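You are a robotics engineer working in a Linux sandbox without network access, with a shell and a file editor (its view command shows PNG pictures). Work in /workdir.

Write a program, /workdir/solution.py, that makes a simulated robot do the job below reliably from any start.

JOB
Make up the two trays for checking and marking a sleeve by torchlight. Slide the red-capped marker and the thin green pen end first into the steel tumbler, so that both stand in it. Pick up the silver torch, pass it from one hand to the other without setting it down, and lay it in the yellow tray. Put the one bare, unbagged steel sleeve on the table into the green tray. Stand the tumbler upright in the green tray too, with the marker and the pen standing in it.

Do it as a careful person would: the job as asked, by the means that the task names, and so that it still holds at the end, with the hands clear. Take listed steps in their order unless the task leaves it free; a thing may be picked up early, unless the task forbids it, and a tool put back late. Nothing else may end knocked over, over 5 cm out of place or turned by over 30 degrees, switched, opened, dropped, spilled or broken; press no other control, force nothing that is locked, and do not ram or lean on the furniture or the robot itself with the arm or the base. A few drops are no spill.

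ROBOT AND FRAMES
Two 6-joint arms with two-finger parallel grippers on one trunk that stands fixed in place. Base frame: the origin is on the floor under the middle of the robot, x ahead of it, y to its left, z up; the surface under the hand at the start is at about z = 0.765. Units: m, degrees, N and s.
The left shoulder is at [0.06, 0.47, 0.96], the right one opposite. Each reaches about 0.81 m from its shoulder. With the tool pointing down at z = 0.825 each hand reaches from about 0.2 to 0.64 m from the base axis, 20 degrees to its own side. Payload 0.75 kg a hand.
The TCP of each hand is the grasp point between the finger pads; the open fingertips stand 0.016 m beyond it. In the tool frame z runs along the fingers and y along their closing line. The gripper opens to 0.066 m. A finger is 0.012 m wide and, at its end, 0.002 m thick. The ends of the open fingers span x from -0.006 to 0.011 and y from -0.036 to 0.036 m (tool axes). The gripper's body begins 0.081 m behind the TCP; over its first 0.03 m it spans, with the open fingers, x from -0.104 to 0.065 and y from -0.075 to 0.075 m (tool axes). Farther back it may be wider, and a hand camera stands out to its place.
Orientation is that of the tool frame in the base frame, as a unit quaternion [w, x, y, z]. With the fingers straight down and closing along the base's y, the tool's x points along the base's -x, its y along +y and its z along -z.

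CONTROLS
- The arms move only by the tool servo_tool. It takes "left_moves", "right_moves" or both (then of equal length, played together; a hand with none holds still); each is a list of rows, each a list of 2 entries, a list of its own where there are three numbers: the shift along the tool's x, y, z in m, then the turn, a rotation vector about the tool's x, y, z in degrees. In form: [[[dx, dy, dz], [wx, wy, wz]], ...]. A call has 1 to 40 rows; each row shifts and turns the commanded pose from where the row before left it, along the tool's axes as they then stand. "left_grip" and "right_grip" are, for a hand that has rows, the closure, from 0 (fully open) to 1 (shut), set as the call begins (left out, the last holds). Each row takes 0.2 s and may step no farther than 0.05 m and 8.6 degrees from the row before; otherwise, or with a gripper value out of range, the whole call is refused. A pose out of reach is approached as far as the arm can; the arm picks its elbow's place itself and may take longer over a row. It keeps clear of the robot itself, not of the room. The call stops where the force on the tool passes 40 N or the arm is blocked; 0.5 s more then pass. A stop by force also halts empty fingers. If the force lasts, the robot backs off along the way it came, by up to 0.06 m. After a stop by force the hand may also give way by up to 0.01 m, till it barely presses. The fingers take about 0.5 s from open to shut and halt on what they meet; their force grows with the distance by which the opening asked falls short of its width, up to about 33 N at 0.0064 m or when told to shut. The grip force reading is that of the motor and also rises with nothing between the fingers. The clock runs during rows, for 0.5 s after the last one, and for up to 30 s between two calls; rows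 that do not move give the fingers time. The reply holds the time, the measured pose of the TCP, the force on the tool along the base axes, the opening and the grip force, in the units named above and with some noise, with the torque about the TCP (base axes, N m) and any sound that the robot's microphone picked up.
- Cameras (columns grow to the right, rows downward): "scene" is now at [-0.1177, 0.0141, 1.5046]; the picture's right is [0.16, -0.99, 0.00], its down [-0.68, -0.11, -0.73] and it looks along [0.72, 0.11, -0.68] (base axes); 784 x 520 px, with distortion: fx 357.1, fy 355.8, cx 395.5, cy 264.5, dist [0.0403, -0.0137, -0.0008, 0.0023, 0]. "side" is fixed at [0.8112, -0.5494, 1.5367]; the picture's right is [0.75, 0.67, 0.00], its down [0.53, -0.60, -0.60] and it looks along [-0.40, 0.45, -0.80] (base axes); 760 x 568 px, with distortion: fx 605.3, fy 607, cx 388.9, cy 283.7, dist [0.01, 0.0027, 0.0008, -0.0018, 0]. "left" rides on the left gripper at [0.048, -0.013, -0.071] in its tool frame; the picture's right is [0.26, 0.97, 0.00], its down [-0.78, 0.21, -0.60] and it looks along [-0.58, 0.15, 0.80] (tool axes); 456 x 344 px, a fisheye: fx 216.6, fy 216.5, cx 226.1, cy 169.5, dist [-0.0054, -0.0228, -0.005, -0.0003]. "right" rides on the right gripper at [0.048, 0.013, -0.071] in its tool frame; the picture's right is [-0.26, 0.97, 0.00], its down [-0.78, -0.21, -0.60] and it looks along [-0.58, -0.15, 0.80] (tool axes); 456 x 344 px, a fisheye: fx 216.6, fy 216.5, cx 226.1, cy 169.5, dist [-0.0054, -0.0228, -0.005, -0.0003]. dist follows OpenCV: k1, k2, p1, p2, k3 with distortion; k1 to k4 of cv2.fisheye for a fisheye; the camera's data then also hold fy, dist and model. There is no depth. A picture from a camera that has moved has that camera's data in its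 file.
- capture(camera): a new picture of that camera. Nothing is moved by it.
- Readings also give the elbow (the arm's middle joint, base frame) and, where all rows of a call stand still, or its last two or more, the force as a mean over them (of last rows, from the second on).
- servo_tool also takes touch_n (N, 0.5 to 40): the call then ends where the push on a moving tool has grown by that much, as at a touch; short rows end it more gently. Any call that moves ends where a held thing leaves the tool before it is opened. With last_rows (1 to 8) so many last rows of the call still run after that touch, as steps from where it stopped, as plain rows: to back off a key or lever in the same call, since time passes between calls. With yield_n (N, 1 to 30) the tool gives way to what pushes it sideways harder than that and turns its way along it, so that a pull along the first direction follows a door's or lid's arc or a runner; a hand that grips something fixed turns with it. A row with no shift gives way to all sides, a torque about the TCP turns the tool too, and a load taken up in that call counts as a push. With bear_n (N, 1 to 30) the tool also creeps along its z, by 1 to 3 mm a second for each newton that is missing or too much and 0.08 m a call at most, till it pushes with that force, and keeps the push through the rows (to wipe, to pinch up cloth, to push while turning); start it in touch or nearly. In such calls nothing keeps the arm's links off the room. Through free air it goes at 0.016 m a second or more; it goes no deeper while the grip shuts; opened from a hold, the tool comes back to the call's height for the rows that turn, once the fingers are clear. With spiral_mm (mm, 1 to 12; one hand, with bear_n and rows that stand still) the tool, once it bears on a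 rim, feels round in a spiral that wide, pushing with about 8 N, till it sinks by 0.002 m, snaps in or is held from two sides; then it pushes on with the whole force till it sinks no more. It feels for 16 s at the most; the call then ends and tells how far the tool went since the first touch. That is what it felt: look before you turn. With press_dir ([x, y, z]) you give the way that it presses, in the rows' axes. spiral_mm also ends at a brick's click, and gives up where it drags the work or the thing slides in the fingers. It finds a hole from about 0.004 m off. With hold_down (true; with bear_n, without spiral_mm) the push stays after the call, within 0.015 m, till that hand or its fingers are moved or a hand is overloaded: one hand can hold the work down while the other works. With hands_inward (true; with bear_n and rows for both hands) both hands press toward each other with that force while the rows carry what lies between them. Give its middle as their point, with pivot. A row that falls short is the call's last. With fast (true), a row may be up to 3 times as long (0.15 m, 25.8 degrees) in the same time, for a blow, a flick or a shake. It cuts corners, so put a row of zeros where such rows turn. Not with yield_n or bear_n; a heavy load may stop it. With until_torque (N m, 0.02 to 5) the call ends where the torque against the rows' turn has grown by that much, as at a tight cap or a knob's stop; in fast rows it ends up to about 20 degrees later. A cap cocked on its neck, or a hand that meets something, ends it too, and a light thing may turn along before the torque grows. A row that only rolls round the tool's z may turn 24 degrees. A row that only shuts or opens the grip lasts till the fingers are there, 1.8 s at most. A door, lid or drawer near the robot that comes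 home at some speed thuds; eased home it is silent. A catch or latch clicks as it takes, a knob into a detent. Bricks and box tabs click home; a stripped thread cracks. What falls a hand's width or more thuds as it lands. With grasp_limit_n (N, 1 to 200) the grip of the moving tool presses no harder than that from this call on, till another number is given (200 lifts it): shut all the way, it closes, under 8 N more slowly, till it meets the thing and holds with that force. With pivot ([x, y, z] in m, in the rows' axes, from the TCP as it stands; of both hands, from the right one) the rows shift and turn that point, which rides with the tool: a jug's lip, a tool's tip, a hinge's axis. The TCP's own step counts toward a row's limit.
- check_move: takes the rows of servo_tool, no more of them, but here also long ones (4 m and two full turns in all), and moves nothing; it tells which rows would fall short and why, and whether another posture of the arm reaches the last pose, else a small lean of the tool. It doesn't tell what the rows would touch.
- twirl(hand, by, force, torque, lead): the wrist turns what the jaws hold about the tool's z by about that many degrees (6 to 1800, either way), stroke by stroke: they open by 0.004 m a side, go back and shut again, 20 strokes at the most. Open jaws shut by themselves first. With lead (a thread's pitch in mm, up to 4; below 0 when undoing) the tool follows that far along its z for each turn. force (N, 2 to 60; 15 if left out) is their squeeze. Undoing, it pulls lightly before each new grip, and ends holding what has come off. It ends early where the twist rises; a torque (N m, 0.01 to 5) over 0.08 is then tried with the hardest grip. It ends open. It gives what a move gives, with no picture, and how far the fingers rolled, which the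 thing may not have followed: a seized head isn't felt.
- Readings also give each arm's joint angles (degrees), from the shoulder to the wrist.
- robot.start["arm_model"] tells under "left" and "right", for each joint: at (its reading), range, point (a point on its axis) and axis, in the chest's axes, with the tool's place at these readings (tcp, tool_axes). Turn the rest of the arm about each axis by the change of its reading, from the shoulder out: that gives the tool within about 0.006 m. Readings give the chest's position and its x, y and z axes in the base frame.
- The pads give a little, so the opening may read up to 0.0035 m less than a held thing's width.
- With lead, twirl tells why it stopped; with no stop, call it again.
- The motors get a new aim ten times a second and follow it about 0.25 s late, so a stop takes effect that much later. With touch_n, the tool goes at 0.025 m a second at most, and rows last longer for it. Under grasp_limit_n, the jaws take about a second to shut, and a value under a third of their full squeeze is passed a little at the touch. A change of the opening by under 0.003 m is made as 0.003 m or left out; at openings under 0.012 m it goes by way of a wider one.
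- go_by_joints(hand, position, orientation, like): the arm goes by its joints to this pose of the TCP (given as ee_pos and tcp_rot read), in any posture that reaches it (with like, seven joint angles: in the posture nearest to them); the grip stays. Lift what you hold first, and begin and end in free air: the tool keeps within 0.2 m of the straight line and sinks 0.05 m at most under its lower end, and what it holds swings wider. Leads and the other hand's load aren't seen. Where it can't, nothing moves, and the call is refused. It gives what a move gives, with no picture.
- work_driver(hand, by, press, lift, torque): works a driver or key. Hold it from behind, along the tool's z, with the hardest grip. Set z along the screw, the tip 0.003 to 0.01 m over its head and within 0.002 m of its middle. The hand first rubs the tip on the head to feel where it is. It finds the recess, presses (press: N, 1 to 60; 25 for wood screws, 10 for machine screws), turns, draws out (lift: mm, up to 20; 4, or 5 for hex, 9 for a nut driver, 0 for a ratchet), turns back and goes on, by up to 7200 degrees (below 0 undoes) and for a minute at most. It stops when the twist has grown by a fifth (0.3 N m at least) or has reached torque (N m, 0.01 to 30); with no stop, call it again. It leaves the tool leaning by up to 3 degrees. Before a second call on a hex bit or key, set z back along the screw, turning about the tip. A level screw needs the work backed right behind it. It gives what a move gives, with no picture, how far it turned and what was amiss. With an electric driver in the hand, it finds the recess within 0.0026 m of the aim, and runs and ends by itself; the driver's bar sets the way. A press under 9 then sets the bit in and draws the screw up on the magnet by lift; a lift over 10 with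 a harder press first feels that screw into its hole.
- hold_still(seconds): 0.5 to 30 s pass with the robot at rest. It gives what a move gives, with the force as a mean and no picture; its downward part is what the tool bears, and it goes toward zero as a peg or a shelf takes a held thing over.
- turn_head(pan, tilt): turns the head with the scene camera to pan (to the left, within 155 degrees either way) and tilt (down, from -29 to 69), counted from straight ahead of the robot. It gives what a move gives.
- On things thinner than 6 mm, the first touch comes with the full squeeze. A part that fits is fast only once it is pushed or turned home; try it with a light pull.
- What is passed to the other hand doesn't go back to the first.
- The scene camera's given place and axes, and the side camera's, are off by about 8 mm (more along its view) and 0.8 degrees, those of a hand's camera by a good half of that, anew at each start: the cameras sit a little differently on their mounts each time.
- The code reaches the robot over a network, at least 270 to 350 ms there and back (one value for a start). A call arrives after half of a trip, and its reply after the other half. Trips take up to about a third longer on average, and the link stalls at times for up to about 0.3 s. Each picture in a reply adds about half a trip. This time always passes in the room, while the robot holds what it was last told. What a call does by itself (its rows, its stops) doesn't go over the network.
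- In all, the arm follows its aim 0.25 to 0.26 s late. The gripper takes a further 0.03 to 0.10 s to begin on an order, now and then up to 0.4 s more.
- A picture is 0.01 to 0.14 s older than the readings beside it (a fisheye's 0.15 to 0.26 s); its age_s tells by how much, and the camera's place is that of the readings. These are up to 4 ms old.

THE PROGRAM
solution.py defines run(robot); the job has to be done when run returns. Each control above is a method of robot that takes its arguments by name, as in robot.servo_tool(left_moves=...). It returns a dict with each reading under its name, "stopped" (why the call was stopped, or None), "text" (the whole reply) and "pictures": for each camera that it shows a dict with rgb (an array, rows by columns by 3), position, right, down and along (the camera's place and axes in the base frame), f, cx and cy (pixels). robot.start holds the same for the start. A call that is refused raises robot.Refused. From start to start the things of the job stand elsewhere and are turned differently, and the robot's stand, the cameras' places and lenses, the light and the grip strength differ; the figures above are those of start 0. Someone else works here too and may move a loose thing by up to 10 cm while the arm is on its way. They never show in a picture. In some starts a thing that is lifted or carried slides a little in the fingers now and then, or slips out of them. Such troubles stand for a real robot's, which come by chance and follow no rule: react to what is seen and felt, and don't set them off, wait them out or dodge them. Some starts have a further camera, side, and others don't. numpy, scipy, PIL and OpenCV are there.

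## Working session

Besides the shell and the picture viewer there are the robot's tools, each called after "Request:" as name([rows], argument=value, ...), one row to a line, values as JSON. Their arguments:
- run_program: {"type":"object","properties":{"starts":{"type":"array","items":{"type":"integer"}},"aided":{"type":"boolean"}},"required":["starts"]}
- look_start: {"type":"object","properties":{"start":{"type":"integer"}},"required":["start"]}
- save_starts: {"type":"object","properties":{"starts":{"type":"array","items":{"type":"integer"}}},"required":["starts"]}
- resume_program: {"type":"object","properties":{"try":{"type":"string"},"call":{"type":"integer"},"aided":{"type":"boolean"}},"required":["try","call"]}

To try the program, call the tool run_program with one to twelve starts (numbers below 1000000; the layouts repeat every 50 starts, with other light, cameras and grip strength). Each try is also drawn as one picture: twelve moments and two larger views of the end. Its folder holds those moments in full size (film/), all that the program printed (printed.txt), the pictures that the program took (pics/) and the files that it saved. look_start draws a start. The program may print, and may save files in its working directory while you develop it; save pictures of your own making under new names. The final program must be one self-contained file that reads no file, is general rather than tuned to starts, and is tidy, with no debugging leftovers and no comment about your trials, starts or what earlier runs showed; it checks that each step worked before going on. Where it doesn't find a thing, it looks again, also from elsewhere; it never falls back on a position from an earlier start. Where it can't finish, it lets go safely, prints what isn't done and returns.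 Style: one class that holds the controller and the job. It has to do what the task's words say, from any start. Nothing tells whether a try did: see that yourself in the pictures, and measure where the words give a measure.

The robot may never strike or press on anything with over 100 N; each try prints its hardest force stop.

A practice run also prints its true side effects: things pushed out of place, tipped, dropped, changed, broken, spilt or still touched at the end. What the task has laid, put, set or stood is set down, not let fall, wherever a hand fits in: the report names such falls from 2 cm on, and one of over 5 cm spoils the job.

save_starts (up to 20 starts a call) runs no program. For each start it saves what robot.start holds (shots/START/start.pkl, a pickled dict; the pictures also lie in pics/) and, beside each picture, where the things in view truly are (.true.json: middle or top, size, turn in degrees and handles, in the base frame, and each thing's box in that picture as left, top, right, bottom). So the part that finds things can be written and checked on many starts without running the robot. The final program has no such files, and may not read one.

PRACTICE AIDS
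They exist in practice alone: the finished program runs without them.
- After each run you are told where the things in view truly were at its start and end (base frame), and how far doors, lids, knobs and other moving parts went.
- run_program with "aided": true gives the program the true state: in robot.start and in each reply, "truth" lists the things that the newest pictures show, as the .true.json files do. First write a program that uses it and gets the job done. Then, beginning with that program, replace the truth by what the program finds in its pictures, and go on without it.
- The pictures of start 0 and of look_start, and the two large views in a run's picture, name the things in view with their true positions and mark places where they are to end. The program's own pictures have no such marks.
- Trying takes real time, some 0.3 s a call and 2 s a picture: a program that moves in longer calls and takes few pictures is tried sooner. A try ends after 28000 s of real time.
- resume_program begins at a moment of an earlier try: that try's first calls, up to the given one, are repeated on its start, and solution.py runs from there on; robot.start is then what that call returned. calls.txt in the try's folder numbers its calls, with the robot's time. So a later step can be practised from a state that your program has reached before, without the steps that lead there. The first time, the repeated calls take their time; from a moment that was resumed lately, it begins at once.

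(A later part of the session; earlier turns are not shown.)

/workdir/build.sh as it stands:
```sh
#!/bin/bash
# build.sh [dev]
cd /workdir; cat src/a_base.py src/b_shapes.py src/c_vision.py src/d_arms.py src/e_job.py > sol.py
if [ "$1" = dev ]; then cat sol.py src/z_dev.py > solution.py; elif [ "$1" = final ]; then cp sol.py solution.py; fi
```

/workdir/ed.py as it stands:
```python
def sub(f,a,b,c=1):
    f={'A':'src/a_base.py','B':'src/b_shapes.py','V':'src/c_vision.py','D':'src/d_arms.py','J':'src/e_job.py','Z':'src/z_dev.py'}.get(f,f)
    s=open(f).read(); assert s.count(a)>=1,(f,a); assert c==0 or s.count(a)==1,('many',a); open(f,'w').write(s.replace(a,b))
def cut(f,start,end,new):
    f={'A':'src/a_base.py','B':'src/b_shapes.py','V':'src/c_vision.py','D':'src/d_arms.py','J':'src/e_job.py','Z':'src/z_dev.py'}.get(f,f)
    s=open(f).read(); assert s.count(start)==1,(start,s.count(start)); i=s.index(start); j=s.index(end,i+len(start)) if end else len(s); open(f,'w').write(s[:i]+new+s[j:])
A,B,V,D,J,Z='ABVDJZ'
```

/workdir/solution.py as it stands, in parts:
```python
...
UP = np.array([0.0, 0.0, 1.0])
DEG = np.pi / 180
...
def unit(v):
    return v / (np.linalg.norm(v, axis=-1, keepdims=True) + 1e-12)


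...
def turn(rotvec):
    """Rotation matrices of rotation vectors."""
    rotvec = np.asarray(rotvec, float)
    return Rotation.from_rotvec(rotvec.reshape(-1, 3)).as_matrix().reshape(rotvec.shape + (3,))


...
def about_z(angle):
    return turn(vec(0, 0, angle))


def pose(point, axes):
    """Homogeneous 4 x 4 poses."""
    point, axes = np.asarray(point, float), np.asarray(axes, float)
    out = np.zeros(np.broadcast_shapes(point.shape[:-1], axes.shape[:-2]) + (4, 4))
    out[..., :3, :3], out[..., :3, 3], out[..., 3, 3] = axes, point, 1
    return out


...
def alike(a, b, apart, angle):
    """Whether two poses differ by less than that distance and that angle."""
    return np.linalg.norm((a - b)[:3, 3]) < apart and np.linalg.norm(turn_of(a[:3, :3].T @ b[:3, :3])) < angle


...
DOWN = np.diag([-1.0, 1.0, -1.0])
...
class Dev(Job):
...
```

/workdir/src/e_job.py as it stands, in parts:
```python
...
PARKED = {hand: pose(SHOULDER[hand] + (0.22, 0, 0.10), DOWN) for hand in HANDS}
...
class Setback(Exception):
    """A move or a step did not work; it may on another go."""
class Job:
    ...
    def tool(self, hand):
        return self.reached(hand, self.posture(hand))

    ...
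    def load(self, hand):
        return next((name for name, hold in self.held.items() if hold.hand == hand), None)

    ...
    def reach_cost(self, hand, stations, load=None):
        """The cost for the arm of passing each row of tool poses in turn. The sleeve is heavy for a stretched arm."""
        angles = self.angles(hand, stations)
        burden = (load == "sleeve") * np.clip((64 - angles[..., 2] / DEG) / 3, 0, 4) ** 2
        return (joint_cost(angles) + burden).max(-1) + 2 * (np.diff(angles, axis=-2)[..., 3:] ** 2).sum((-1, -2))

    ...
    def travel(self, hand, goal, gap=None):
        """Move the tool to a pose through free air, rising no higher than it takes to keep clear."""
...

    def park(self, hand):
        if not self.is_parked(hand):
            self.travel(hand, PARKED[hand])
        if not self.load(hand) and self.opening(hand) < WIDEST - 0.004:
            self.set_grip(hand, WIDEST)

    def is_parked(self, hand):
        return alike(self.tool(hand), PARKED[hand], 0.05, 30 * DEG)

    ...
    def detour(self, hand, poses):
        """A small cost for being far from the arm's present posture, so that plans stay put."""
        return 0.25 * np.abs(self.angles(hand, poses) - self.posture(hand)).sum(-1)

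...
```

```bash
cd /workdir && grep -n "def detour" -A6 src/e_job.py; grep -n "def angles" -A6 src/e_job.py; cp -r src src_old10; cat > /tmp/e.py <<'E'
from ed import *
sub(J,'''    def park(self, hand):
        if not self.is_parked(hand):
            self.travel(hand, PARKED[hand])
''','''    def parking(self, hand):
        """Where a hand waits: fingers down, or leaning so that the tumbler stays upright with pens in it."""
        if self.load(hand) != "tumbler" or not self.standing:
            return PARKED[hand]
        mouth = DOWN @ self.held["tumbler"].pose[:3, 2]
        lean = turn(np.arccos(min(mouth[2], 1)) * unit(np.cross(mouth, UP)))
        poses = pose(PARKED[hand][:3, 3], about_z(np.arange(24) * 15 * DEG) @ lean @ DOWN)
        return poses[np.argmin(self.reach_cost(hand, poses[:, None]) + self.detour(hand, poses))]

    def park(self, hand):
        if not self.is_parked(hand):
            self.travel(hand, self.parking(hand))
''')
sub(J,"return alike(self.tool(hand), PARKED[hand], 0.05, 30 * DEG)","return alike(self.tool(hand), self.parking(hand), 0.05, 30 * DEG)")
E
PYTHONPATH=. python3 /tmp/e.py && ./build.sh dev && cat >> solution.py <<'E'
_hover=Dev.hover
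def _h(s,name,goal):
    if name=='tumbler' and not hasattr(s,'inj'):
        s.inj=1; raise Setback('injected')
    return _hover(s,name,goal)
Dev.hover=_h
E
python3 -c "import solution"
```

```text
718:    def detour(self, hand, poses):
719-        """A small cost for being far from the arm's present posture, so that plans stay put."""
720-        return 0.25 * np.abs(self.angles(hand, poses) - self.posture(hand)).sum(-1)
721-
722-    def plan_pick(self, hand, name, goal):
723-        """The best grasp of a thing from which the hand can also set it down at the goal, or None.
724-        A tipped tumbler is taken by its wall only if its narrow part is out of reach."""
71:    def angles(self, hand, poses):
72-        """The readings of the joints at which the tool truly has these poses."""
73-        offsets, twist = self.state[self.part[hand]].reshape(2, 6)
74-        return joints(hand, twisted(poses, -twist)) - offsets
75-
76-    def tool(self, hand):
77-        return self.reached(hand, self.posture(hand))
```

Request:
run_program(starts=[142,281,283,266], aided=true)

```text
start 142: the program ran to its end; ended at 524 s after 198 calls; force stops 1, the hardest at 40 N; side effects: none; picture: runs/046_start142/film.png
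truly, at the start (base frame, m): marker pen middle [0.484, -0.212, 0.774], turned 87.0 degrees; tumbler top [0.518, -0.08, 0.769], turned 87.0 degrees; pen middle [0.331, -0.2, 0.77], turned -65.0 degrees; torch middle [0.377, 0.149, 0.787], turned -76.0 degrees; yellow sample tray top [0.57, -0.25, 0.767], turned 90.0 degrees; bare steel sleeve middle [0.365, -0.079, 0.782], turned 178.0 degrees; green bore-ok tray top [0.521, 0.074, 0.767], turned -85.0 degrees; steel tumbler middle [0.518, -0.08, 0.814], turned 87.0 degrees; green bore-ok tray middle [0.521, 0.074, 0.782], turned -85.0 degrees; yellow sample tray middle [0.57, -0.25, 0.782], turned 90.0 degrees; bagged steel sleeve middle [0.715, 0.21, 0.785], turned 130.0 degrees
truly, at the end (base frame, m): marker pen middle [0.534, 0.119, 0.84], turned -153.0 degrees; tumbler top [0.52, 0.114, 0.773], turned 56.0 degrees; pen middle [0.513, 0.103, 0.836], turned 100.0 degrees; torch middle [0.588, -0.26, 0.787], turned 94.0 degrees; yellow sample tray top [0.577, -0.259, 0.767], turned 91.0 degrees; bare steel sleeve middle [0.533, 0.033, 0.786], turned -138.0 degrees; green bore-ok tray top [0.521, 0.074, 0.767], turned -85.0 degrees; steel tumbler middle [0.52, 0.114, 0.818], turned 56.0 degrees; lid middle [0.5, -0.77, 1.013], turned 90.0 degrees; green water bottle middle [0.5, -0.77, 0.891], turned 90.0 degrees
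Setback: the left hand closed to 0.011 m on the tumbler.
Setback: injected.
Setback: the left hand was stopped in row 4 (left hand): the force on the tool passed its limit at 40 N (the readings are from after the stop); the commanded pose is now the measured one.
Done: both trays are made up.

start 281: the program ran to its end; ended at 444 s after 175 calls; force stops 0; side effects: none; picture: runs/046_start281/film.png
truly, at the start (base frame, m): marker pen middle [0.473, -0.487, 0.774], turned -92.0 degrees; tumbler top [0.632, -0.31, 0.769], turned -18.0 degrees; pen middle [0.362, -0.526, 0.77], turned 108.0 degrees; torch middle [0.348, -0.084, 0.787], turned 107.0 degrees; yellow sample tray top [0.57, -0.5, 0.767], turned 90.0 degrees; bare steel sleeve middle [0.346, -0.304, 0.782], turned 69.0 degrees; green bore-ok tray top [0.526, -0.058, 0.767], turned 88.0 degrees; steel tumbler middle [0.632, -0.31, 0.814], turned -18.0 degrees; green bore-ok tray middle [0.526, -0.058, 0.782], turned 88.0 degrees; yellow sample tray middle [0.57, -0.5, 0.782], turned 90.0 degrees
truly, at the end (base frame, m): marker pen middle [0.532, -0.002, 0.837], turned 101.0 degrees; tumbler top [0.532, -0.012, 0.773], turned -4.0 degrees; pen middle [0.513, -0.016, 0.84], turned 48.0 degrees; torch middle [0.579, -0.509, 0.787], turned 92.0 degrees; yellow sample tray top [0.569, -0.504, 0.767], turned 90.0 degrees; bare steel sleeve middle [0.526, -0.098, 0.786], turned -25.0 degrees; green bore-ok tray top [0.526, -0.058, 0.767], turned 88.0 degrees; steel tumbler middle [0.532, -0.012, 0.818], turned -4.0 degrees; yellow sample tray middle [0.569, -0.504, 0.782], turned 90.0 degrees
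Setback: the pen does not sit in the right hand as planned.
Setback: injected.
Done: both trays are made up.

start 283: the program ran to its end; ended at 505 s after 197 calls; force stops 0; side effects: none; picture: runs/046_start283/film.png
truly, at the start (base frame, m): marker pen middle [0.435, -0.093, 0.774], turned 47.0 degrees; tumbler top [0.646, 0.248, 0.769], turned 13.0 degrees; pen middle [0.355, 0.047, 0.77], turned 157.0 degrees; torch middle [0.41, 0.344, 0.787], turned 135.0 degrees; yellow sample tray top [0.57, 0.0, 0.767], turned 90.0 degrees; bare steel sleeve middle [0.355, 0.173, 0.782], turned -107.0 degrees; green bore-ok tray top [0.56, 0.42, 0.767], turned 90.0 degrees; steel tumbler middle [0.646, 0.248, 0.814], turned 13.0 degrees; yellow sample tray middle [0.57, 0.0, 0.782], turned 90.0 degrees; green bore-ok tray middle [0.56, 0.42, 0.782], turned 90.0 degrees; bagged steel sleeve middle [0.713, 0.011, 0.783], turned -172.0 degrees; bagged steel sleeve middle [0.713, -0.065, 0.783], turned 112.0 degrees; bagged steel sleeve middle [0.715, 0.46, 0.785], turned 130.0 degrees; bagged steel sleeve middle [0.703, -0.145, 0.783], turned 34.0 degrees; milky bag middle [0.716, 0.478, 0.767]; milky bag middle [0.719, 0.468, 0.766]
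truly, at the end (base frame, m): marker pen middle [0.573, 0.462, 0.838], turned -22.0 degrees; tumbler top [0.562, 0.459, 0.773], turned 52.0 degrees; pen middle [0.55, 0.457, 0.836], turned 168.0 degrees; torch middle [0.606, -0.007, 0.787], turned 93.0 degrees; yellow sample tray top [0.568, -0.006, 0.767], turned 89.0 degrees; bare steel sleeve middle [0.56, 0.379, 0.786], turned -58.0 degrees; green bore-ok tray top [0.56, 0.42, 0.767], turned 90.0 degrees; steel tumbler middle [0.562, 0.459, 0.818], turned 52.0 degrees; lid middle [0.5, -0.52, 1.013], turned 90.0 degrees; green water bottle middle [0.5, -0.52, 0.891], turned 90.0 degrees; green bore-ok tray middle [0.56, 0.42, 0.782], turned 90.0 degrees
Setback: the left hand closed to 0.012 m on the tumbler.
Setback: injected.
Done: both trays are made up.

start 266: the program ran to its end; ended at 625 s after 238 calls; force stops 0; side effects: none; picture: runs/046_start266/film.png
truly, at the start (base frame, m): marker pen middle [0.402, -0.109, 0.774], turned -175.0 degrees; tumbler top [0.594, 0.021, 0.769], turned -117.0 degrees; pen middle [0.379, -0.212, 0.77], turned 97.0 degrees; torch middle [0.357, 0.137, 0.787], turned -144.0 degrees; yellow sample tray top [0.559, -0.229, 0.767], turned -88.0 degrees; bare steel sleeve middle [0.413, -0.025, 0.782], turned -46.0 degrees; green bore-ok tray top [0.56, 0.22, 0.767], turned 90.0 degrees; steel tumbler middle [0.594, 0.021, 0.814], turned -117.0 degrees; yellow sample tray middle [0.559, -0.229, 0.782], turned -88.0 degrees; green bore-ok tray middle [0.56, 0.22, 0.782], turned 90.0 degrees
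truly, at the end (base frame, m): marker pen middle [0.558, 0.269, 0.838], turned 86.0 degrees; tumbler top [0.563, 0.259, 0.773], turned -74.0 degrees; pen middle [0.579, 0.264, 0.837], turned -26.0 degrees; torch middle [0.568, -0.236, 0.787], turned 95.0 degrees; yellow sample tray top [0.561, -0.232, 0.767], turned -88.0 degrees; bare steel sleeve middle [0.563, 0.178, 0.786], turned -6.0 degrees; green bore-ok tray top [0.56, 0.22, 0.767], turned 90.0 degrees; steel tumbler middle [0.563, 0.259, 0.818], turned -74.0 degrees; lid middle [0.5, -0.72, 1.013], turned 90.0 degrees; green water bottle middle [0.5, -0.72, 0.891], turned 90.0 degrees
Setback: the left hand met something before the pen.
Setback: the left hand closed to 0.010 m on the tumbler.
Setback: injected.
Setback: the left hand does not see the tumbler and the green tray as it expects.
Done: both trays are made up.
```

```bash
cd /workdir; for s in 142 281 283 266; do echo == $s; n=$(grep -n "RECOVER injected" runs/046_start$s/log.txt | head -1 | cut -d: -f1); sed -n "$((n-6)),\$p" runs/046_start$s/log.txt | grep -E 'travel|slide|RECOVER|tumbler (ok|MISS)|marker (ok|MISS)|LOOK' | head -24 | sed -e 's/np.float64//g; s/, /,/g; s/  */ /g; s/\[([^]]*)\]//' | cut -c1-150; done
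```

```text
== 142
[156] LOOK left () d [0.5,3.0,1.4] e [0.3,-0.7,-1.1]
[156] marker ok [] 5.38 est-true [5.3,1.0,-7.2] tilt 92
[156] tumbler ok  est-true [3.1,3.6,-4.5] tilt 3 held [-64.9,-17.5,69.7] axis [0.686,-0.163,-0.709]
[156] RECOVER injected
[157] travel left [0.28,0.47,1.06] err [209.8,-556.5,-148.5] [1.6,3.3,12.5] q [-49.0,54.0,42.0,-17.0,44.0,-146.0] F [-14.1,16.7,-0.4] w 0.0078 29.2
[157] RECOVER the left hand was stopped in row 4 (left hand): the force on the tool passed its limit at 40 N (the readings are from after the stop); t
[159] travel left [0.28,0.47,1.06] err [-2.3,-1.0,-2.5] [0.7,-1.0,0.2] q [36.0,-24.0,126.0,-41.0,96.0,-54.0] F [13.0,6.6,2.6] w 0.0076 29.3
[160] LOOK scene () d [-13.7,-1.3,16.3] e [0.1,-0.6,-0.8]
[160] marker MISS [] est-true [6.3,-17.4,-5.1] tilt 76
[161] travel left [0.358,0.024,0.911] err [0.6,-1.8,4.2] [-0.9,0.4,-0.2] q [-41.0,36.0,76.0,-49.0,70.0,-66.0] F [4.3,-2.2,5.7] w 0.0076 29.1
[162] slide left [0.358,0.024,0.899] err [0.8,0.2,-0.7] [0.2,-0.0,0.0] q [-41.0,37.0,77.0,-48.0,68.0,-65.0] F [2.4,-1.6,4.2] w 0.0076 29.3
[163] slide left [0.358,0.024,0.853] err [-0.8,-1.3,1.0] [-0.1,0.1,-0.0] q [-41.0,41.0,79.0,-51.0,64.0,-60.0] F [5.4,-3.5,6.0] w 0.0076 29.2
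[166] slide left [0.385,0.064,0.903] err [-2.1,-1.2,-3.3] [0.5,0.3,0.3] q [-36.0,36.0,79.0,-48.0,72.0,-62.0] F [-1.6,-0.9,-9.6] w 0.0258 0.0
[167] travel left [0.28,0.47,1.06] err [-0.5,1.6,4.2] [-0.8,-1.2,-0.1] q [1.0,-27.0,116.0,-1.0,90.0,-0.0] F [12.7,-1.7,6.2] w 0.0258 0.1
[169] LOOK scene ('tumbler','green tray') d [-13.2,-1.0,16.2] e [0.1,-0.6,-0.8]
[169] marker ok [] 6.11 est-true [-3.9,1.4,-5.1] tilt 78
[169] tumbler ok  est-true [-0.4,2.4,-0.5] tilt 0
[170] travel left [0.326,0.008,0.997] err [0.5,1.4,-7.7] [0.2,1.0,-0.2] q [-61.0,35.0,52.0,4.0,89.0,42.0] F [-12.6,24.8,-7.5] w 0.0658 0.0
[171] LOOK left ('tumbler',) d [0.4,2.2,2.5] e [0.2,0.4,-1.4]
[171] marker ok [] 7.23 est-true [-2.5,3.8,-4.6] tilt 78
[171] tumbler ok  est-true [-0.4,-0.1,-0.5] tilt 0
[172] travel left [0.377,0.036,0.953] err [-0.9,-0.4,-1.8] [0.1,0.2,0.1] q [-53.0,35.0,59.0,-3.0,81.0,-54.0] F [1.0,-2.5,2.9] w 0.0658 0.0
[173] LOOK left ('tumbler',) d [0.8,1.9,2.1] e [0.2,0.4,-1.5]
[173] marker ok [] 8.13 est-true [-0.4,3.9,-4.6] tilt 78
== 281
[155] slide right [0.601,-0.302,0.899] err [-2.6,-1.4,-5.9] [-0.5,0.7,0.2] q [11.0,36.0,72.0,20.0,59.0,105.0] F [-1.9,-1.0,-9.7] w 0.0051 32.4
[156] LOOK right () d [-0.2,0.4,-1.8] e [-1.2,1.3,-0.5]
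[156] marker ok [] 8.1 est-true [-3.2,-6.6,-0.3] tilt 71
[156] tumbler ok  est-true [-1.8,-0.4,2.3] tilt 1 held [-29.6,20.8,79.7] axis [0.363,0.119,-0.924]
[156] RECOVER injected
[157] travel right [0.28,-0.47,1.06] err [-2.5,-1.5,7.2] [0.0,-1.6,0.4] q [-20.0,-38.0,126.0,22.0,80.0,97.0] F [10.3,-1.5,4.9] w 0.0051 32.7
[158] LOOK scene ('green tray',) d [-25.1,-7.3,14.5] e [-0.4,-0.4,-0.5]
[158] marker MISS [] est-true [-6.3,-7.7,3.3] tilt 73
[159] travel right [0.579,-0.133,0.906] err [1.2,-1.7,-11.1] [0.1,1.3,-0.5] q [25.0,45.0,58.0,31.0,59.0,104.0] F [-20.0,-9.1,-0.5] w 0.0045 33.1
[160] LOOK right ('green tray','tumbler') d [0.0,0.5,-5.2] e [-1.4,0.9,-0.2]
[160] marker ok [] 7.75 est-true [-9.0,-4.6,-0.2] tilt 78
[160] tumbler ok  est-true [-1.2,-1.1,-0.4] tilt 14 held [-27.4,21.4,80.9] axis [0.344,0.121,-0.931]
[161] travel right [0.497,-0.015,0.906] err [-0.9,1.4,0.7] [0.0,0.2,0.3] q [43.0,48.0,46.0,12.0,66.0,130.0] F [-16.6,-16.1,-1.4] w 0.0045 32.9
[163] slide right [0.497,-0.015,0.895] err [1.5,0.7,0.8] [0.3,-0.0,-0.2] q [43.0,49.0,47.0,13.0,65.0,130.0] F [4.9,5.3,4.9] w 0.0045 33.0
[164] slide right [0.497,-0.015,0.849] err [0.6,-0.0,5.2] [0.3,-0.4,-0.2] q [43.0,50.0,52.0,13.0,58.0,128.0] F [2.5,1.4,8.5] w 0.0045 32.5
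[166] LOOK right () d [0.6,-1.3,-4.0] e [-1.6,0.1,-0.8]
[166] marker ok [] 8.37 est-true [-0.3,-2.2,0.2] tilt 67
[166] tumbler ok  est-true [-2.7,-0.7,1.0] tilt 4 held [-28.4,22.6,80.8] axis [0.358,0.106,-0.928]
[168] slide right [0.487,-0.04,0.917] err [0.4,-0.3,-1.9] [-0.2,-0.0,0.1] q [42.0,41.0,58.0,13.0,62.0,128.0] F [16.3,15.1,-3.1] w 0.0264 0.1
[169] travel right [0.28,-0.47,1.06] err [-4.5,-0.9,7.3] [0.5,-1.6,-0.2] q [-1.0,-29.0,116.0,2.0,90.0,-2.0] F [8.6,0.9,3.8] w 0.0264 0.0
[171] LOOK scene ('tumbler','green tray') d [-25.4,-7.6,13.3] e [-0.4,-0.4,-0.6]
[171] marker ok [] 5.69 est-true [-8.3,5.2,-1.7] tilt 64
[171] tumbler ok  est-true [-3.7,2.1,-0.5] tilt 0
[172] LOOK scene ('green tray','yellow tray') d [-25.5,-7.1,12.5] e [-0.5,-0.5,-0.6]
== 283
[181] LOOK left () d [5.8,3.4,2.5] e [-0.8,-0.9,1.9]
[181] marker ok [] 1.99 est-true [7.4,0.7,-0.6] tilt 77
[181] tumbler ok  est-true [4.8,3.8,1.2] tilt 9 held [19.4,-26.1,82.5] axis [-0.192,-0.067,-0.979]
[181] RECOVER injected
[182] travel left [0.28,0.47,1.06] err [-3.9,0.1,7.8] [-0.3,-2.3,-0.4] q [1.0,-37.0,122.0,-2.0,82.0,-11.0] F [9.4,-1.2,5.1] w 0.0031 33.0
[183] LOOK scene ('green tray',) d [-14.4,-5.0,24.2] e [0.0,-0.5,-0.6]
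[183] marker MISS [] est-true [5.9,-1.9,-0.6] tilt 77
[184] travel left [0.6,0.38,0.907] err [-0.9,2.3,-12.3] [0.1,1.3,0.5] q [-10.0,35.0,71.0,2.0,65.0,-26.0] F [-14.7,3.1,-0.6] w 0.0031 32.9
[185] LOOK left ('green tray','tumbler') d [6.0,4.9,-0.4] e [-0.3,-1.0,2.0]
[185] marker ok [] 1.75 est-true [8.8,2.2,-6.0] tilt 77
[185] tumbler ok  est-true [5.0,5.6,-3.7] tilt 1 held [18.8,-25.8,85.2] axis [-0.186,-0.072,-0.98]
[186] travel left [0.553,0.496,0.909] err [2.3,-0.5,-0.6] [-0.4,-0.1,-0.1] q [2.0,23.0,87.0,1.0,59.0,-27.0] F [3.0,-0.8,5.5] w 0.0031 33.2
[188] slide left [0.552,0.495,0.896] err [-0.1,0.7,0.2] [0.2,0.0,-0.1] q [2.0,24.0,89.0,2.0,57.0,-29.0] F [3.4,1.2,4.0] w 0.0031 32.7
[189] slide left [0.552,0.495,0.85] err [-0.4,-1.6,1.3] [-0.2,-0.0,-0.1] q [2.0,28.0,92.0,1.0,50.0,-29.0] F [-0.5,-0.4,6.4] w 0.0031 33.4
[191] LOOK left () d [5.1,5.3,0.4] e [-0.3,-1.1,2.1]
[191] marker ok [] 1.96 est-true [-22.6,-13.9,-2.4] tilt 78
[191] tumbler ok  est-true [4.6,4.9,-2.3] tilt 1 held [18.0,-25.5,84.8] axis [-0.177,-0.077,-0.981]
[193] slide left [0.539,0.492,0.92] err [-1.3,-0.2,0.3] [-0.1,0.2,0.1] q [2.0,20.0,91.0,1.0,60.0,-29.0] F [0.0,0.7,-8.5] w 0.026 0.0
[194] travel left [0.28,0.47,1.06] err [-1.8,0.7,5.9] [-0.2,-1.5,-0.4] q [-0.0,-28.0,116.0,-0.0,92.0,2.0] F [10.5,1.9,5.5] w 0.026 0.1
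[196] LOOK scene ('tumbler','green tray') d [-14.5,-4.9,23.9] e [-0.0,-0.5,-0.6]
[196] marker ok [] 8.83 est-true [5.3,6.6,-2.6] tilt 74
[196] tumbler ok  est-true [2.3,6.7,-0.5] tilt 0
[197] LOOK scene ('green tray','yellow tray') d [-14.6,-4.7,23.7] e [-0.0,-0.5,-0.6]
[197] marker ok [] 8.66 est-true [5.0,6.5,-2.6] tilt 74
== 266
[193] slide left [0.623,0.059,0.905] err [-1.3,3.1,-15.1] [1.2,1.3,0.0] q [-36.0,50.0,52.0,-1.0,37.0,-10.0] F [0.9,0.7,-10.3] w 0.0099 21.2
[194] slide left [0.623,0.059,0.905] err [0.6,-1.5,1.8] [-0.4,-0.4,0.1] q [-37.0,49.0,52.0,-1.0,36.0,-11.0] F [13.3,-8.8,-6.3] w 0.0099 20.9
[195] LOOK left () d [5.0,3.1,-2.6] e [0.6,-0.3,0.5]
[195] marker ok [] 2.63 est-true [-1.2,13.0,-1.8] tilt 90
[195] tumbler ok  est-true [-3.2,6.4,-1.1] tilt 1 held [75.6,-17.3,57.8] axis [-0.681,-0.148,-0.717]
[195] RECOVER injected
[196] travel left [0.28,0.47,1.06] err [-2.3,2.4,5.5] [-1.6,-1.8,-0.3] q [-36.0,-26.0,124.0,39.0,97.0,-125.0] F [10.9,-6.9,1.5] w 0.0096 21.1
[197] LOOK scene ('green tray',) d [-18.9,2.5,-12.6] e [-1.3,-2.2,-0.5]
[197] marker MISS [] est-true [-3.8,-27.4,1.4] tilt 88
[198] travel left [0.586,0.211,0.914] err [1.1,3.5,-11.7] [1.0,0.7,0.1] q [-34.0,49.0,47.0,24.0,81.0,-101.0] F [-24.1,15.1,-1.5] w 0.0096 21.1
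[199] LOOK left ('green tray','tumbler') d [3.1,4.0,0.6] e [0.6,-0.4,0.9]
[199] marker MISS [] 0.87 est-true [-5.5,-11.7,1.8] tilt 93
[199] tumbler ok  est-true [7.9,3.2,-3.8] tilt 17 held [66.3,-21.6,71.3] axis [-0.638,-0.126,-0.759]
[200] travel left [0.626,0.331,0.914] err [-2.5,-0.4,0.3] [-0.3,0.4,0.1] q [-22.0,41.0,58.0,23.0,71.0,-91.0] F [-20.8,7.5,-1.1] w 0.0096 20.9
[201] LOOK left ('green tray','tumbler') d [2.6,4.4,0.6] e [0.6,-0.2,0.8]
[201] marker ok [] 0.98 est-true [10.5,7.5,-0.1] tilt 92
[201] tumbler ok  est-true [10.9,4.8,-0.2] tilt 18 held [60.4,-27.1,71.9] axis [-0.589,-0.064,-0.806]
[201] RECOVER the left hand does not see the tumbler and the green tray as it expects
[202] travel left [0.28,0.47,1.06] err [-0.7,1.8,2.8] [-0.9,-1.3,0.1] q [-32.0,-36.0,130.0,36.0,83.0,-95.0] F [11.7,-3.8,4.5] w 0.0096 21.3
[203] LOOK scene () d [-19.1,2.7,-12.9] e [-1.3,-2.2,-0.5]
[203] marker MISS [] est-true [8.2,5.5,4.3] tilt 94
[204] travel left [0.386,0.033,0.912] err [-2.4,3.3,-13.4] [1.2,1.1,-0.4] q [-64.0,30.0,86.0,38.0,52.0,-85.0] F [-7.0,14.4,1.1] w 0.0096 21.2
[205] slide left [0.386,0.033,0.9] err [-0.7,-2.1,-0.4] [-0.5,0.3,0.1] q [-64.0,30.0,85.0,39.0,51.0,-87.0] F [-3.6,6.5,3.2] w 0.0096 21.4
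[206] slide left [0.386,0.033,0.854] err [1.8,-1.4,7.2] [-0.3,-0.8,0.0] q [-64.0,34.0,88.0,44.0,47.0,-93.0] F [0.4,-2.8,9.5] w 0.0096 21.2
```

```bash
cd /workdir && ./build.sh final && cp solution.py final_v2.py && cp -r src src_old11 && awk 'length>120' solution.py; grep -n "truth\|open(\|pickle\|imwrite" solution.py; wc -l solution.py; ls -d runs/*_start{144,145,146,147,148,149,190,192,193,194,195,196} 2>/dev/null
```

```text
1832 solution.py
```

Request:
run_program(starts=[300,305,309,314,318,322,327,331,333,339,341,346])

```text
start 300: the program ran to its end; ended at 453 s after 183 calls; force stops 0; side effects: none; picture: runs/047_start300/film.png
truly, at the start (base frame, m): marker pen middle [0.386, -0.253, 0.774], turned 135.0 degrees; tumbler top [0.651, -0.092, 0.769], turned -68.0 degrees; pen middle [0.391, -0.148, 0.77], turned 0.0 degrees; torch middle [0.396, 0.131, 0.787], turned 70.0 degrees; yellow sample tray top [0.565, -0.316, 0.767], turned -79.0 degrees; bare steel sleeve middle [0.411, -0.067, 0.782], turned -111.0 degrees; green bore-ok tray top [0.56, 0.12, 0.767], turned 90.0 degrees; steel tumbler middle [0.651, -0.092, 0.814], turned -68.0 degrees; yellow sample tray middle [0.565, -0.316, 0.782], turned -79.0 degrees; green bore-ok tray middle [0.56, 0.12, 0.782], turned 90.0 degrees; bagged steel sleeve middle [0.713, -0.289, 0.783], turned -172.0 degrees; bagged steel sleeve middle [0.74, -0.215, 0.783], turned -70.0 degrees; bagged steel sleeve middle [0.713, -0.365, 0.783], turned 112.0 degrees
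truly, at the end (base frame, m): marker pen middle [0.561, 0.177, 0.84], turned 150.0 degrees; tumbler top [0.568, 0.163, 0.773], turned 1.0 degrees; pen middle [0.579, 0.16, 0.836], turned -163.0 degrees; torch middle [0.564, -0.33, 0.787], turned -76.0 degrees; yellow sample tray top [0.566, -0.325, 0.767], turned -78.0 degrees; bare steel sleeve middle [0.565, 0.077, 0.786], turned -47.0 degrees; green bore-ok tray top [0.56, 0.12, 0.767], turned 90.0 degrees; steel tumbler middle [0.568, 0.163, 0.818], turned 1.0 degrees; lid middle [0.5, -0.82, 1.013], turned 90.0 degrees; yellow sample tray middle [0.566, -0.325, 0.782], turned -78.0 degrees
Setback: the left hand was stopped in row 9 (left hand): the held thing left the tool; the commanded pose is now the measured one.
Done: both trays are made up.

start 305: the program ran to its end; ended at 415 s after 176 calls; force stops 0; side effects: none; picture: runs/047_start305/film.png
truly, at the start (base frame, m): marker pen middle [0.414, -0.118, 0.774], turned 84.0 degrees; tumbler top [0.611, 0.057, 0.769], turned -134.0 degrees; pen middle [0.35, -0.251, 0.77], turned -154.0 degrees; torch middle [0.41, 0.198, 0.787], turned -137.0 degrees; yellow sample tray top [0.516, -0.221, 0.767], turned 94.0 degrees; bare steel sleeve middle [0.498, 0.013, 0.782], turned 156.0 degrees; green bore-ok tray top [0.56, 0.22, 0.767], turned 90.0 degrees; steel tumbler middle [0.611, 0.057, 0.814], turned -134.0 degrees; green bore-ok tray middle [0.56, 0.22, 0.782], turned 90.0 degrees; yellow sample tray middle [0.516, -0.221, 0.782], turned 94.0 degrees; bagged steel sleeve middle [0.715, 0.26, 0.785], turned 130.0 degrees; milky bag middle [0.716, 0.278, 0.767]; milky bag middle [0.719, 0.268, 0.766]; bagged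 steel sleeve middle [0.713, -0.189, 0.783], turned -172.0 degrees
truly, at the end (base frame, m): marker pen middle [0.57, 0.247, 0.837], turned -60.0 degrees; tumbler top [0.561, 0.254, 0.773], turned -155.0 degrees; pen middle [0.554, 0.24, 0.837], turned 16.0 degrees; torch middle [0.518, -0.21, 0.787], turned 97.0 degrees; yellow sample tray top [0.512, -0.214, 0.767], turned 93.0 degrees; bare steel sleeve middle [0.569, 0.175, 0.786], turned -147.0 degrees; green bore-ok tray top [0.56, 0.22, 0.767], turned 90.0 degrees; steel tumbler middle [0.561, 0.254, 0.818], turned -155.0 degrees; green water bottle middle [0.5, -0.72, 0.891], turned 90.0 degrees
Setback: the right hand closed to 0.000 m on the marker.
Done: both trays are made up.

start 309: the program ran to its end; ended at 474 s after 191 calls; force stops 0; side effects: none; picture: runs/047_start309/film.png
truly, at the start (base frame, m): marker pen middle [0.459, -0.125, 0.774], turned -81.0 degrees; tumbler top [0.547, 0.084, 0.769], turned -100.0 degrees; pen middle [0.386, -0.213, 0.77], turned 77.0 degrees; torch middle [0.427, 0.227, 0.787], turned -137.0 degrees; yellow sample tray top [0.601, -0.132, 0.767], turned -176.0 degrees; bare steel sleeve middle [0.415, 0.064, 0.782], turned 125.0 degrees; green bore-ok tray top [0.581, 0.247, 0.767], turned -88.0 degrees; steel tumbler middle [0.547, 0.084, 0.814], turned -100.0 degrees; green bore-ok tray middle [0.581, 0.247, 0.782], turned -88.0 degrees
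truly, at the end (base frame, m): marker pen middle [0.589, 0.213, 0.838], turned 33.0 degrees; tumbler top [0.584, 0.204, 0.773], turned -106.0 degrees; pen middle [0.599, 0.202, 0.838], turned 42.0 degrees; torch middle [0.595, -0.135, 0.787], turned 7.0 degrees; yellow sample tray top [0.591, -0.133, 0.767], turned -176.0 degrees; bare steel sleeve middle [0.582, 0.29, 0.786], turned 154.0 degrees; green bore-ok tray top [0.581, 0.247, 0.767], turned -88.0 degrees; steel tumbler middle [0.584, 0.204, 0.818], turned -106.0 degrees; lid middle [0.55, -0.67, 1.013], turned 90.0 degrees; green water bottle middle [0.55, -0.67, 0.891], turned 90.0 degrees
Setback: the tumbler does not sit in the left hand as planned.
Done: both trays are made up.

start 314: the program ran to its end; ended at 366 s after 153 calls; force stops 0; side effects: none; picture: runs/047_start314/film.png
truly, at the start (base frame, m): marker pen middle [0.438, -0.156, 0.774], turned -124.0 degrees; tumbler top [0.579, 0.012, 0.769], turned -41.0 degrees; pen middle [0.335, -0.187, 0.77], turned -96.0 degrees; torch middle [0.411, 0.2, 0.787], turned 61.0 degrees; yellow sample tray top [0.57, -0.2, 0.767], turned 90.0 degrees; bare steel sleeve middle [0.358, 0.046, 0.782], turned 33.0 degrees; green bore-ok tray top [0.56, 0.22, 0.767], turned 90.0 degrees; steel tumbler middle [0.579, 0.012, 0.814], turned -41.0 degrees; green bore-ok tray middle [0.56, 0.22, 0.782], turned 90.0 degrees; yellow sample tray middle [0.57, -0.2, 0.782], turned 90.0 degrees; bagged steel sleeve middle [0.715, 0.26, 0.785], turned 130.0 degrees; milky bag middle [0.716, 0.278, 0.767]; milky bag middle [0.719, 0.268, 0.766]
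truly, at the end (base frame, m): marker pen middle [0.581, 0.255, 0.84], turned -8.0 degrees; tumbler top [0.565, 0.263, 0.773], turned 53.0 degrees; pen middle [0.576, 0.269, 0.836], turned 175.0 degrees; torch middle [0.577, -0.21, 0.787], turned 94.0 degrees; yellow sample tray top [0.57, -0.206, 0.767], turned 90.0 degrees; bare steel sleeve middle [0.56, 0.178, 0.786], turned -18.0 degrees; green bore-ok tray top [0.56, 0.22, 0.767], turned 90.0 degrees; steel tumbler middle [0.565, 0.263, 0.818], turned 53.0 degrees; green water bottle middle [0.5, -0.72, 0.891], turned 90.0 degrees
Done: both trays are made up.

start 318: the program ran to its end; ended at 529 s after 222 calls; force stops 0; side effects: none; picture: runs/047_start318/film.png
truly, at the start (base frame, m): marker pen middle [0.46, -0.189, 0.774], turned -101.0 degrees; tumbler top [0.601, 0.035, 0.769], turned 13.0 degrees; pen middle [0.345, -0.098, 0.77], turned 60.0 degrees; torch middle [0.431, 0.198, 0.787], turned -111.0 degrees; yellow sample tray top [0.57, -0.2, 0.767], turned 90.0 degrees; bare steel sleeve middle [0.397, 0.033, 0.782], turned -27.0 degrees; green bore-ok tray top [0.56, 0.22, 0.767], turned 90.0 degrees; steel tumbler middle [0.601, 0.035, 0.814], turned 13.0 degrees; green bore-ok tray middle [0.56, 0.22, 0.782], turned 90.0 degrees; yellow sample tray middle [0.57, -0.2, 0.782], turned 90.0 degrees
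truly, at the end (base frame, m): marker pen middle [0.556, 0.246, 0.841], turned -107.0 degrees; tumbler top [0.563, 0.26, 0.773], turned -49.0 degrees; pen middle [0.578, 0.267, 0.837], turned 64.0 degrees; torch middle [0.58, -0.207, 0.786], turned 88.0 degrees; yellow sample tray top [0.577, -0.208, 0.767], turned 92.0 degrees; bare steel sleeve middle [0.561, 0.176, 0.786], turned -57.0 degrees; green bore-ok tray top [0.56, 0.22, 0.767], turned 90.0 degrees; steel tumbler middle [0.563, 0.26, 0.818], turned -49.0 degrees; green water bottle middle [0.5, -0.72, 0.891], turned 90.0 degrees
Setback: the right hand was stopped in row 9 (right hand): the held thing left the tool; the commanded pose is now the measured one.
Setback: the right hand was stopped in row 7 (right hand): the held thing left the tool; the commanded pose is now the measured one.
Setback: the left hand closed to 0.011 m on the tumbler.
Done: both trays are made up.

start 322: the program ran to its end; ended at 391 s after 157 calls; force stops 0; side effects: none; picture: runs/047_start322/film.png
truly, at the start (base frame, m): marker pen middle [0.395, -0.073, 0.774], turned 168.0 degrees; tumbler top [0.568, 0.001, 0.769], turned -122.0 degrees; pen middle [0.359, -0.188, 0.77], turned -85.0 degrees; torch middle [0.384, 0.193, 0.787], turned 47.0 degrees; yellow sample tray top [0.571, -0.217, 0.767], turned 88.0 degrees; bare steel sleeve middle [0.335, 0.039, 0.782], turned -52.0 degrees; green bore-ok tray top [0.545, 0.233, 0.767], turned 83.0 degrees; steel tumbler middle [0.568, 0.001, 0.814], turned -122.0 degrees; green bore-ok tray middle [0.545, 0.233, 0.782], turned 83.0 degrees; yellow sample tray middle [0.571, -0.217, 0.782], turned 88.0 degrees
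truly, at the end (base frame, m): marker pen middle [0.554, 0.208, 0.839], turned 112.0 degrees; tumbler top [0.546, 0.193, 0.773], turned -37.0 degrees; pen middle [0.544, 0.183, 0.835], turned 93.0 degrees; torch middle [0.57, -0.226, 0.786], turned 86.0 degrees; yellow sample tray top [0.57, -0.227, 0.767], turned 88.0 degrees; bare steel sleeve middle [0.554, 0.277, 0.786], turned -25.0 degrees; green bore-ok tray top [0.545, 0.233, 0.767], turned 83.0 degrees; steel tumbler middle [0.546, 0.193, 0.818], turned -37.0 degrees; lid middle [0.5, -0.72, 1.013], turned 90.0 degrees; green water bottle middle [0.5, -0.72, 0.891], turned 90.0 degrees
Done: both trays are made up.

start 327: the program ran to its end; ended at 392 s after 158 calls; force stops 0; side effects: none; picture: runs/047_start327/film.png
truly, at the start (base frame, m): marker pen middle [0.467, -0.146, 0.774], turned -75.0 degrees; tumbler top [0.58, 0.051, 0.769], turned -86.0 degrees; pen middle [0.357, -0.14, 0.77], turned -83.0 degrees; torch middle [0.335, 0.19, 0.787], turned 107.0 degrees; yellow sample tray top [0.57, -0.2, 0.767], turned 90.0 degrees; bare steel sleeve middle [0.379, 0.017, 0.782], turned 58.0 degrees; green bore-ok tray top [0.545, 0.224, 0.767], turned -91.0 degrees; steel tumbler middle [0.58, 0.051, 0.814], turned -86.0 degrees; green bore-ok tray middle [0.545, 0.224, 0.782], turned -91.0 degrees; yellow sample tray middle [0.57, -0.2, 0.782], turned 90.0 degrees; bagged steel sleeve middle [0.715, 0.26, 0.785], turned 130.0 degrees
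truly, at the end (base frame, m): marker pen middle [0.56, 0.258, 0.84], turned 155.0 degrees; tumbler top [0.549, 0.269, 0.773], turned 8.0 degrees; pen middle [0.559, 0.273, 0.835], turned -171.0 degrees; torch middle [0.576, -0.207, 0.787], turned 93.0 degrees; yellow sample tray top [0.57, -0.204, 0.767], turned 90.0 degrees; bare steel sleeve middle [0.548, 0.183, 0.786], turned 91.0 degrees; green bore-ok tray top [0.545, 0.224, 0.767], turned -91.0 degrees; steel tumbler middle [0.549, 0.269, 0.818], turned 8.0 degrees; green water bottle middle [0.5, -0.72, 0.891], turned 90.0 degrees
Setback: the left hand finds no grasp of the pen.
Done: both trays are made up.

start 331: the program ran to its end; ended at 440 s after 180 calls; force stops 0; side effects: none; picture: runs/047_start331/film.png
truly, at the start (base frame, m): marker pen middle [0.473, -0.487, 0.774], turned -92.0 degrees; tumbler top [0.632, -0.31, 0.769], turned -18.0 degrees; pen middle [0.362, -0.526, 0.77], turned 108.0 degrees; torch middle [0.348, -0.084, 0.787], turned 107.0 degrees; yellow sample tray top [0.57, -0.5, 0.767], turned 90.0 degrees; bare steel sleeve middle [0.346, -0.304, 0.782], turned 69.0 degrees; green bore-ok tray top [0.526, -0.058, 0.767], turned 88.0 degrees; steel tumbler middle [0.632, -0.31, 0.814], turned -18.0 degrees; green bore-ok tray middle [0.526, -0.058, 0.782], turned 88.0 degrees; bagged steel sleeve middle [0.715, -0.04, 0.785], turned 130.0 degrees; milky bag middle [0.716, -0.022, 0.767]; milky bag middle [0.719, -0.032, 0.766]; light blue rag middle [0.674, 0.212, 0.774], its own corners [[0.725, 0.189, 0.768], [0.745, 0.303, 0.768], [0.592, 0.292, 0.768], [0.582, 0.133, 0.769]], 79% lying open; yellow sample tray middle [0.57, -0.5,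 0.782], turned 90.0 degrees
truly, at the end (base frame, m): marker pen middle [0.524, 0.004, 0.839], turned -178.0 degrees; tumbler top [0.535, -0.008, 0.773], turned 101.0 degrees; pen middle [0.546, -0.006, 0.836], turned -147.0 degrees; torch middle [0.571, -0.51, 0.787], turned -86.0 degrees; yellow sample tray top [0.57, -0.506, 0.767], turned 90.0 degrees; bare steel sleeve middle [0.521, -0.099, 0.786], turned -110.0 degrees; green bore-ok tray top [0.526, -0.058, 0.767], turned 88.0 degrees; steel tumbler middle [0.535, -0.008, 0.818], turned 101.0 degrees; yellow sample tray middle [0.57, -0.506, 0.782], turned 90.0 degrees
Setback: the right hand was stopped in row 7 (right hand): the held thing left the tool; the commanded pose is now the measured one.
Done: both trays are made up.

start 333: the program ran to its end; ended at 546 s after 224 calls; force stops 0; side effects: none; picture: runs/047_start333/film.png
truly, at the start (base frame, m): marker pen middle [0.435, -0.093, 0.774], turned 47.0 degrees; tumbler top [0.646, 0.248, 0.769], turned 13.0 degrees; pen middle [0.355, 0.047, 0.77], turned 157.0 degrees; torch middle [0.41, 0.344, 0.787], turned 135.0 degrees; yellow sample tray top [0.57, 0.0, 0.767], turned 90.0 degrees; bare steel sleeve middle [0.355, 0.173, 0.782], turned -107.0 degrees; green bore-ok tray top [0.56, 0.42, 0.767], turned 90.0 degrees; steel tumbler middle [0.646, 0.248, 0.814], turned 13.0 degrees; yellow sample tray middle [0.57, 0.0, 0.782], turned 90.0 degrees; green bore-ok tray middle [0.56, 0.42, 0.782], turned 90.0 degrees; bagged steel sleeve middle [0.715, 0.46, 0.785], turned 130.0 degrees; milky bag middle [0.716, 0.478, 0.767]; milky bag middle [0.719, 0.468, 0.766]; bagged steel sleeve middle [0.713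, -0.065, 0.783], turned 112.0 degrees; bagged steel sleeve middle [0.713, 0.011, 0.783], turned -172.0 degrees; bagged steel sleeve middle [0.703, -0.145, 0.783], turned 34.0 degrees
truly, at the end (base frame, m): marker pen middle [0.564, 0.367, 0.837], turned -100.0 degrees; tumbler top [0.562, 0.377, 0.773], turned -5.0 degrees; pen middle [0.566, 0.393, 0.838], turned 31.0 degrees; torch middle [0.589, -0.006, 0.789], turned 96.0 degrees; yellow sample tray top [0.567, -0.007, 0.767], turned 89.0 degrees; bare steel sleeve middle [0.561, 0.462, 0.786], turned -40.0 degrees; green bore-ok tray top [0.56, 0.42, 0.767], turned 90.0 degrees; steel tumbler middle [0.562, 0.377, 0.818], turned -5.0 degrees; lid middle [0.5, -0.52, 1.013], turned 90.0 degrees; green water bottle middle [0.5, -0.52, 0.891], turned 90.0 degrees; green bore-ok tray middle [0.56, 0.42, 0.782], turned 90.0 degrees
Setback: the left hand closed to 0.010 m on the tumbler.
Setback: the left hand closed to 0.015 m on the tumbler.
Setback: the left hand closed to 0.011 m on the tumbler.
Done: both trays are made up.

start 339: the program ran to its end; ended at 355 s after 148 calls; force stops 0; side effects: none; picture: runs/047_start339/film.png
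truly, at the start (base frame, m): marker pen middle [0.45, -0.047, 0.774], turned -96.0 degrees; tumbler top [0.626, 0.213, 0.769], turned -57.0 degrees; pen middle [0.313, 0.162, 0.77], turned -85.0 degrees; torch middle [0.463, 0.43, 0.787], turned -90.0 degrees; yellow sample tray top [0.57, 0.0, 0.767], turned 90.0 degrees; bare steel sleeve middle [0.438, 0.213, 0.782], turned 36.0 degrees; green bore-ok tray top [0.56, 0.42, 0.767], turned 90.0 degrees; steel tumbler middle [0.626, 0.213, 0.814], turned -57.0 degrees; lid middle [0.5, -0.52, 1.013], turned 90.0 degrees; green water bottle middle [0.5, -0.52, 0.891], turned 90.0 degrees; black bore gauge peg middle [0.58, -0.755, 0.794], turned 90.0 degrees; green bore-ok tray middle [0.56, 0.42, 0.782], turned 90.0 degrees; bagged steel sleeve middle [0.715, 0.46, 0.785], turned 130.0 degrees; milky bag middle [0.716, 0.478, 0.767]; milky bag middle [0.719, 0.468, 0.766]
truly, at the end (base frame, m): marker pen middle [0.559, 0.372, 0.837], turned 35.0 degrees; tumbler top [0.566, 0.381, 0.773], turned -32.0 degrees; pen middle [0.566, 0.397, 0.838], turned 44.0 degrees; torch middle [0.585, -0.01, 0.788], turned 82.0 degrees; yellow sample tray top [0.562, -0.006, 0.767], turned 91.0 degrees; bare steel sleeve middle [0.562, 0.462, 0.786], turned 67.0 degrees; green bore-ok tray top [0.56, 0.42, 0.767], turned 90.0 degrees; steel tumbler middle [0.566, 0.381, 0.818], turned -32.0 degrees; lid middle [0.5, -0.52, 1.013], turned 90.0 degrees; green water bottle middle [0.5, -0.52, 0.891], turned 90.0 degrees; green bore-ok tray middle [0.56, 0.42, 0.782], turned 90.0 degrees
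Done: both trays are made up.

start 341: the program ran to its end; ended at 448 s after 182 calls; force stops 0; side effects: none; picture: runs/047_start341/film.png
truly, at the start (base frame, m): marker pen middle [0.446, -0.205, 0.774], turned -170.0 degrees; tumbler top [0.527, 0.014, 0.769], turned 124.0 degrees; pen middle [0.388, -0.097, 0.77], turned -107.0 degrees; torch middle [0.422, 0.169, 0.787], turned -107.0 degrees; yellow sample tray top [0.594, -0.197, 0.767], turned -92.0 degrees; bare steel sleeve middle [0.468, -0.098, 0.782], turned 7.0 degrees; green bore-ok tray top [0.591, 0.224, 0.767], turned 86.0 degrees; steel tumbler middle [0.527, 0.014, 0.814], turned 124.0 degrees; yellow sample tray middle [0.594, -0.197, 0.782], turned -92.0 degrees; green bore-ok tray middle [0.591, 0.224, 0.782], turned 86.0 degrees
truly, at the end (base frame, m): marker pen middle [0.612, 0.274, 0.839], turned 85.0 degrees; tumbler top [0.597, 0.265, 0.773], turned 177.0 degrees; pen middle [0.589, 0.256, 0.835], turned -129.0 degrees; torch middle [0.599, -0.206, 0.787], turned 90.0 degrees; yellow sample tray top [0.59, -0.204, 0.767], turned -92.0 degrees; bare steel sleeve middle [0.593, 0.178, 0.786], turned 49.0 degrees; green bore-ok tray top [0.591, 0.224, 0.767], turned 86.0 degrees; steel tumbler middle [0.597, 0.265, 0.818], turned 177.0 degrees; lid middle [0.55, -0.72, 1.013], turned 90.0 degrees; green water bottle middle [0.55, -0.72, 0.891], turned 90.0 degrees
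Setback: the left hand finds no grasp of the pen.
Setback: the right hand closed to 0.000 m on the sleeve.
Done: both trays are made up.

start 346: the program ran to its end; ended at 424 s after 192 calls; force stops 0; side effects: none; picture: runs/047_start346/film.png
truly, at the start (base frame, m): marker pen middle [0.4, -0.026, 0.774], turned -82.0 degrees; tumbler top [0.652, 0.116, 0.769], turned -100.0 degrees; pen middle [0.357, -0.179, 0.77], turned 26.0 degrees; torch middle [0.354, 0.201, 0.787], turned 132.0 degrees; yellow sample tray top [0.562, -0.069, 0.767], turned -112.0 degrees; bare steel sleeve middle [0.512, 0.094, 0.782], turned -99.0 degrees; green bore-ok tray top [0.56, 0.32, 0.767], turned 90.0 degrees; steel tumbler middle [0.652, 0.116, 0.814], turned -100.0 degrees; green bore-ok tray middle [0.56, 0.32, 0.782], turned 90.0 degrees; yellow sample tray middle [0.562, -0.069, 0.782], turned -112.0 degrees; bagged steel sleeve middle [0.715, 0.36, 0.785], turned 130.0 degrees; milky bag middle [0.716, 0.378, 0.767]; milky bag middle [0.719, 0.368, 0.766]; bagged steel sleeve middle [0.79, 0.166, 0.783], turned 47.0 degrees
truly, at the end (base frame, m): marker pen middle [0.567, 0.293, 0.838], turned -75.0 degrees; tumbler top [0.563, 0.28, 0.773], turned -19.0 degrees; pen middle [0.568, 0.268, 0.836], turned 153.0 degrees; torch middle [0.562, -0.077, 0.787], turned 72.0 degrees; yellow sample tray top [0.559, -0.075, 0.767], turned -111.0 degrees; bare steel sleeve middle [0.56, 0.362, 0.786], turned -53.0 degrees; green bore-ok tray top [0.56, 0.32, 0.767], turned 90.0 degrees; steel tumbler middle [0.563, 0.28, 0.818], turned -19.0 degrees; lid middle [0.5, -0.62, 1.013], turned 90.0 degrees; green water bottle middle [0.5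, -0.62, 0.891], turned 90.0 degrees; green bore-ok tray middle [0.56, 0.32, 0.782], turned 90.0 degrees
Setback: the right hand was stopped in row 9 (right hand): the held thing left the tool; the commanded pose is now the measured one.
Done: both trays are made up.
```

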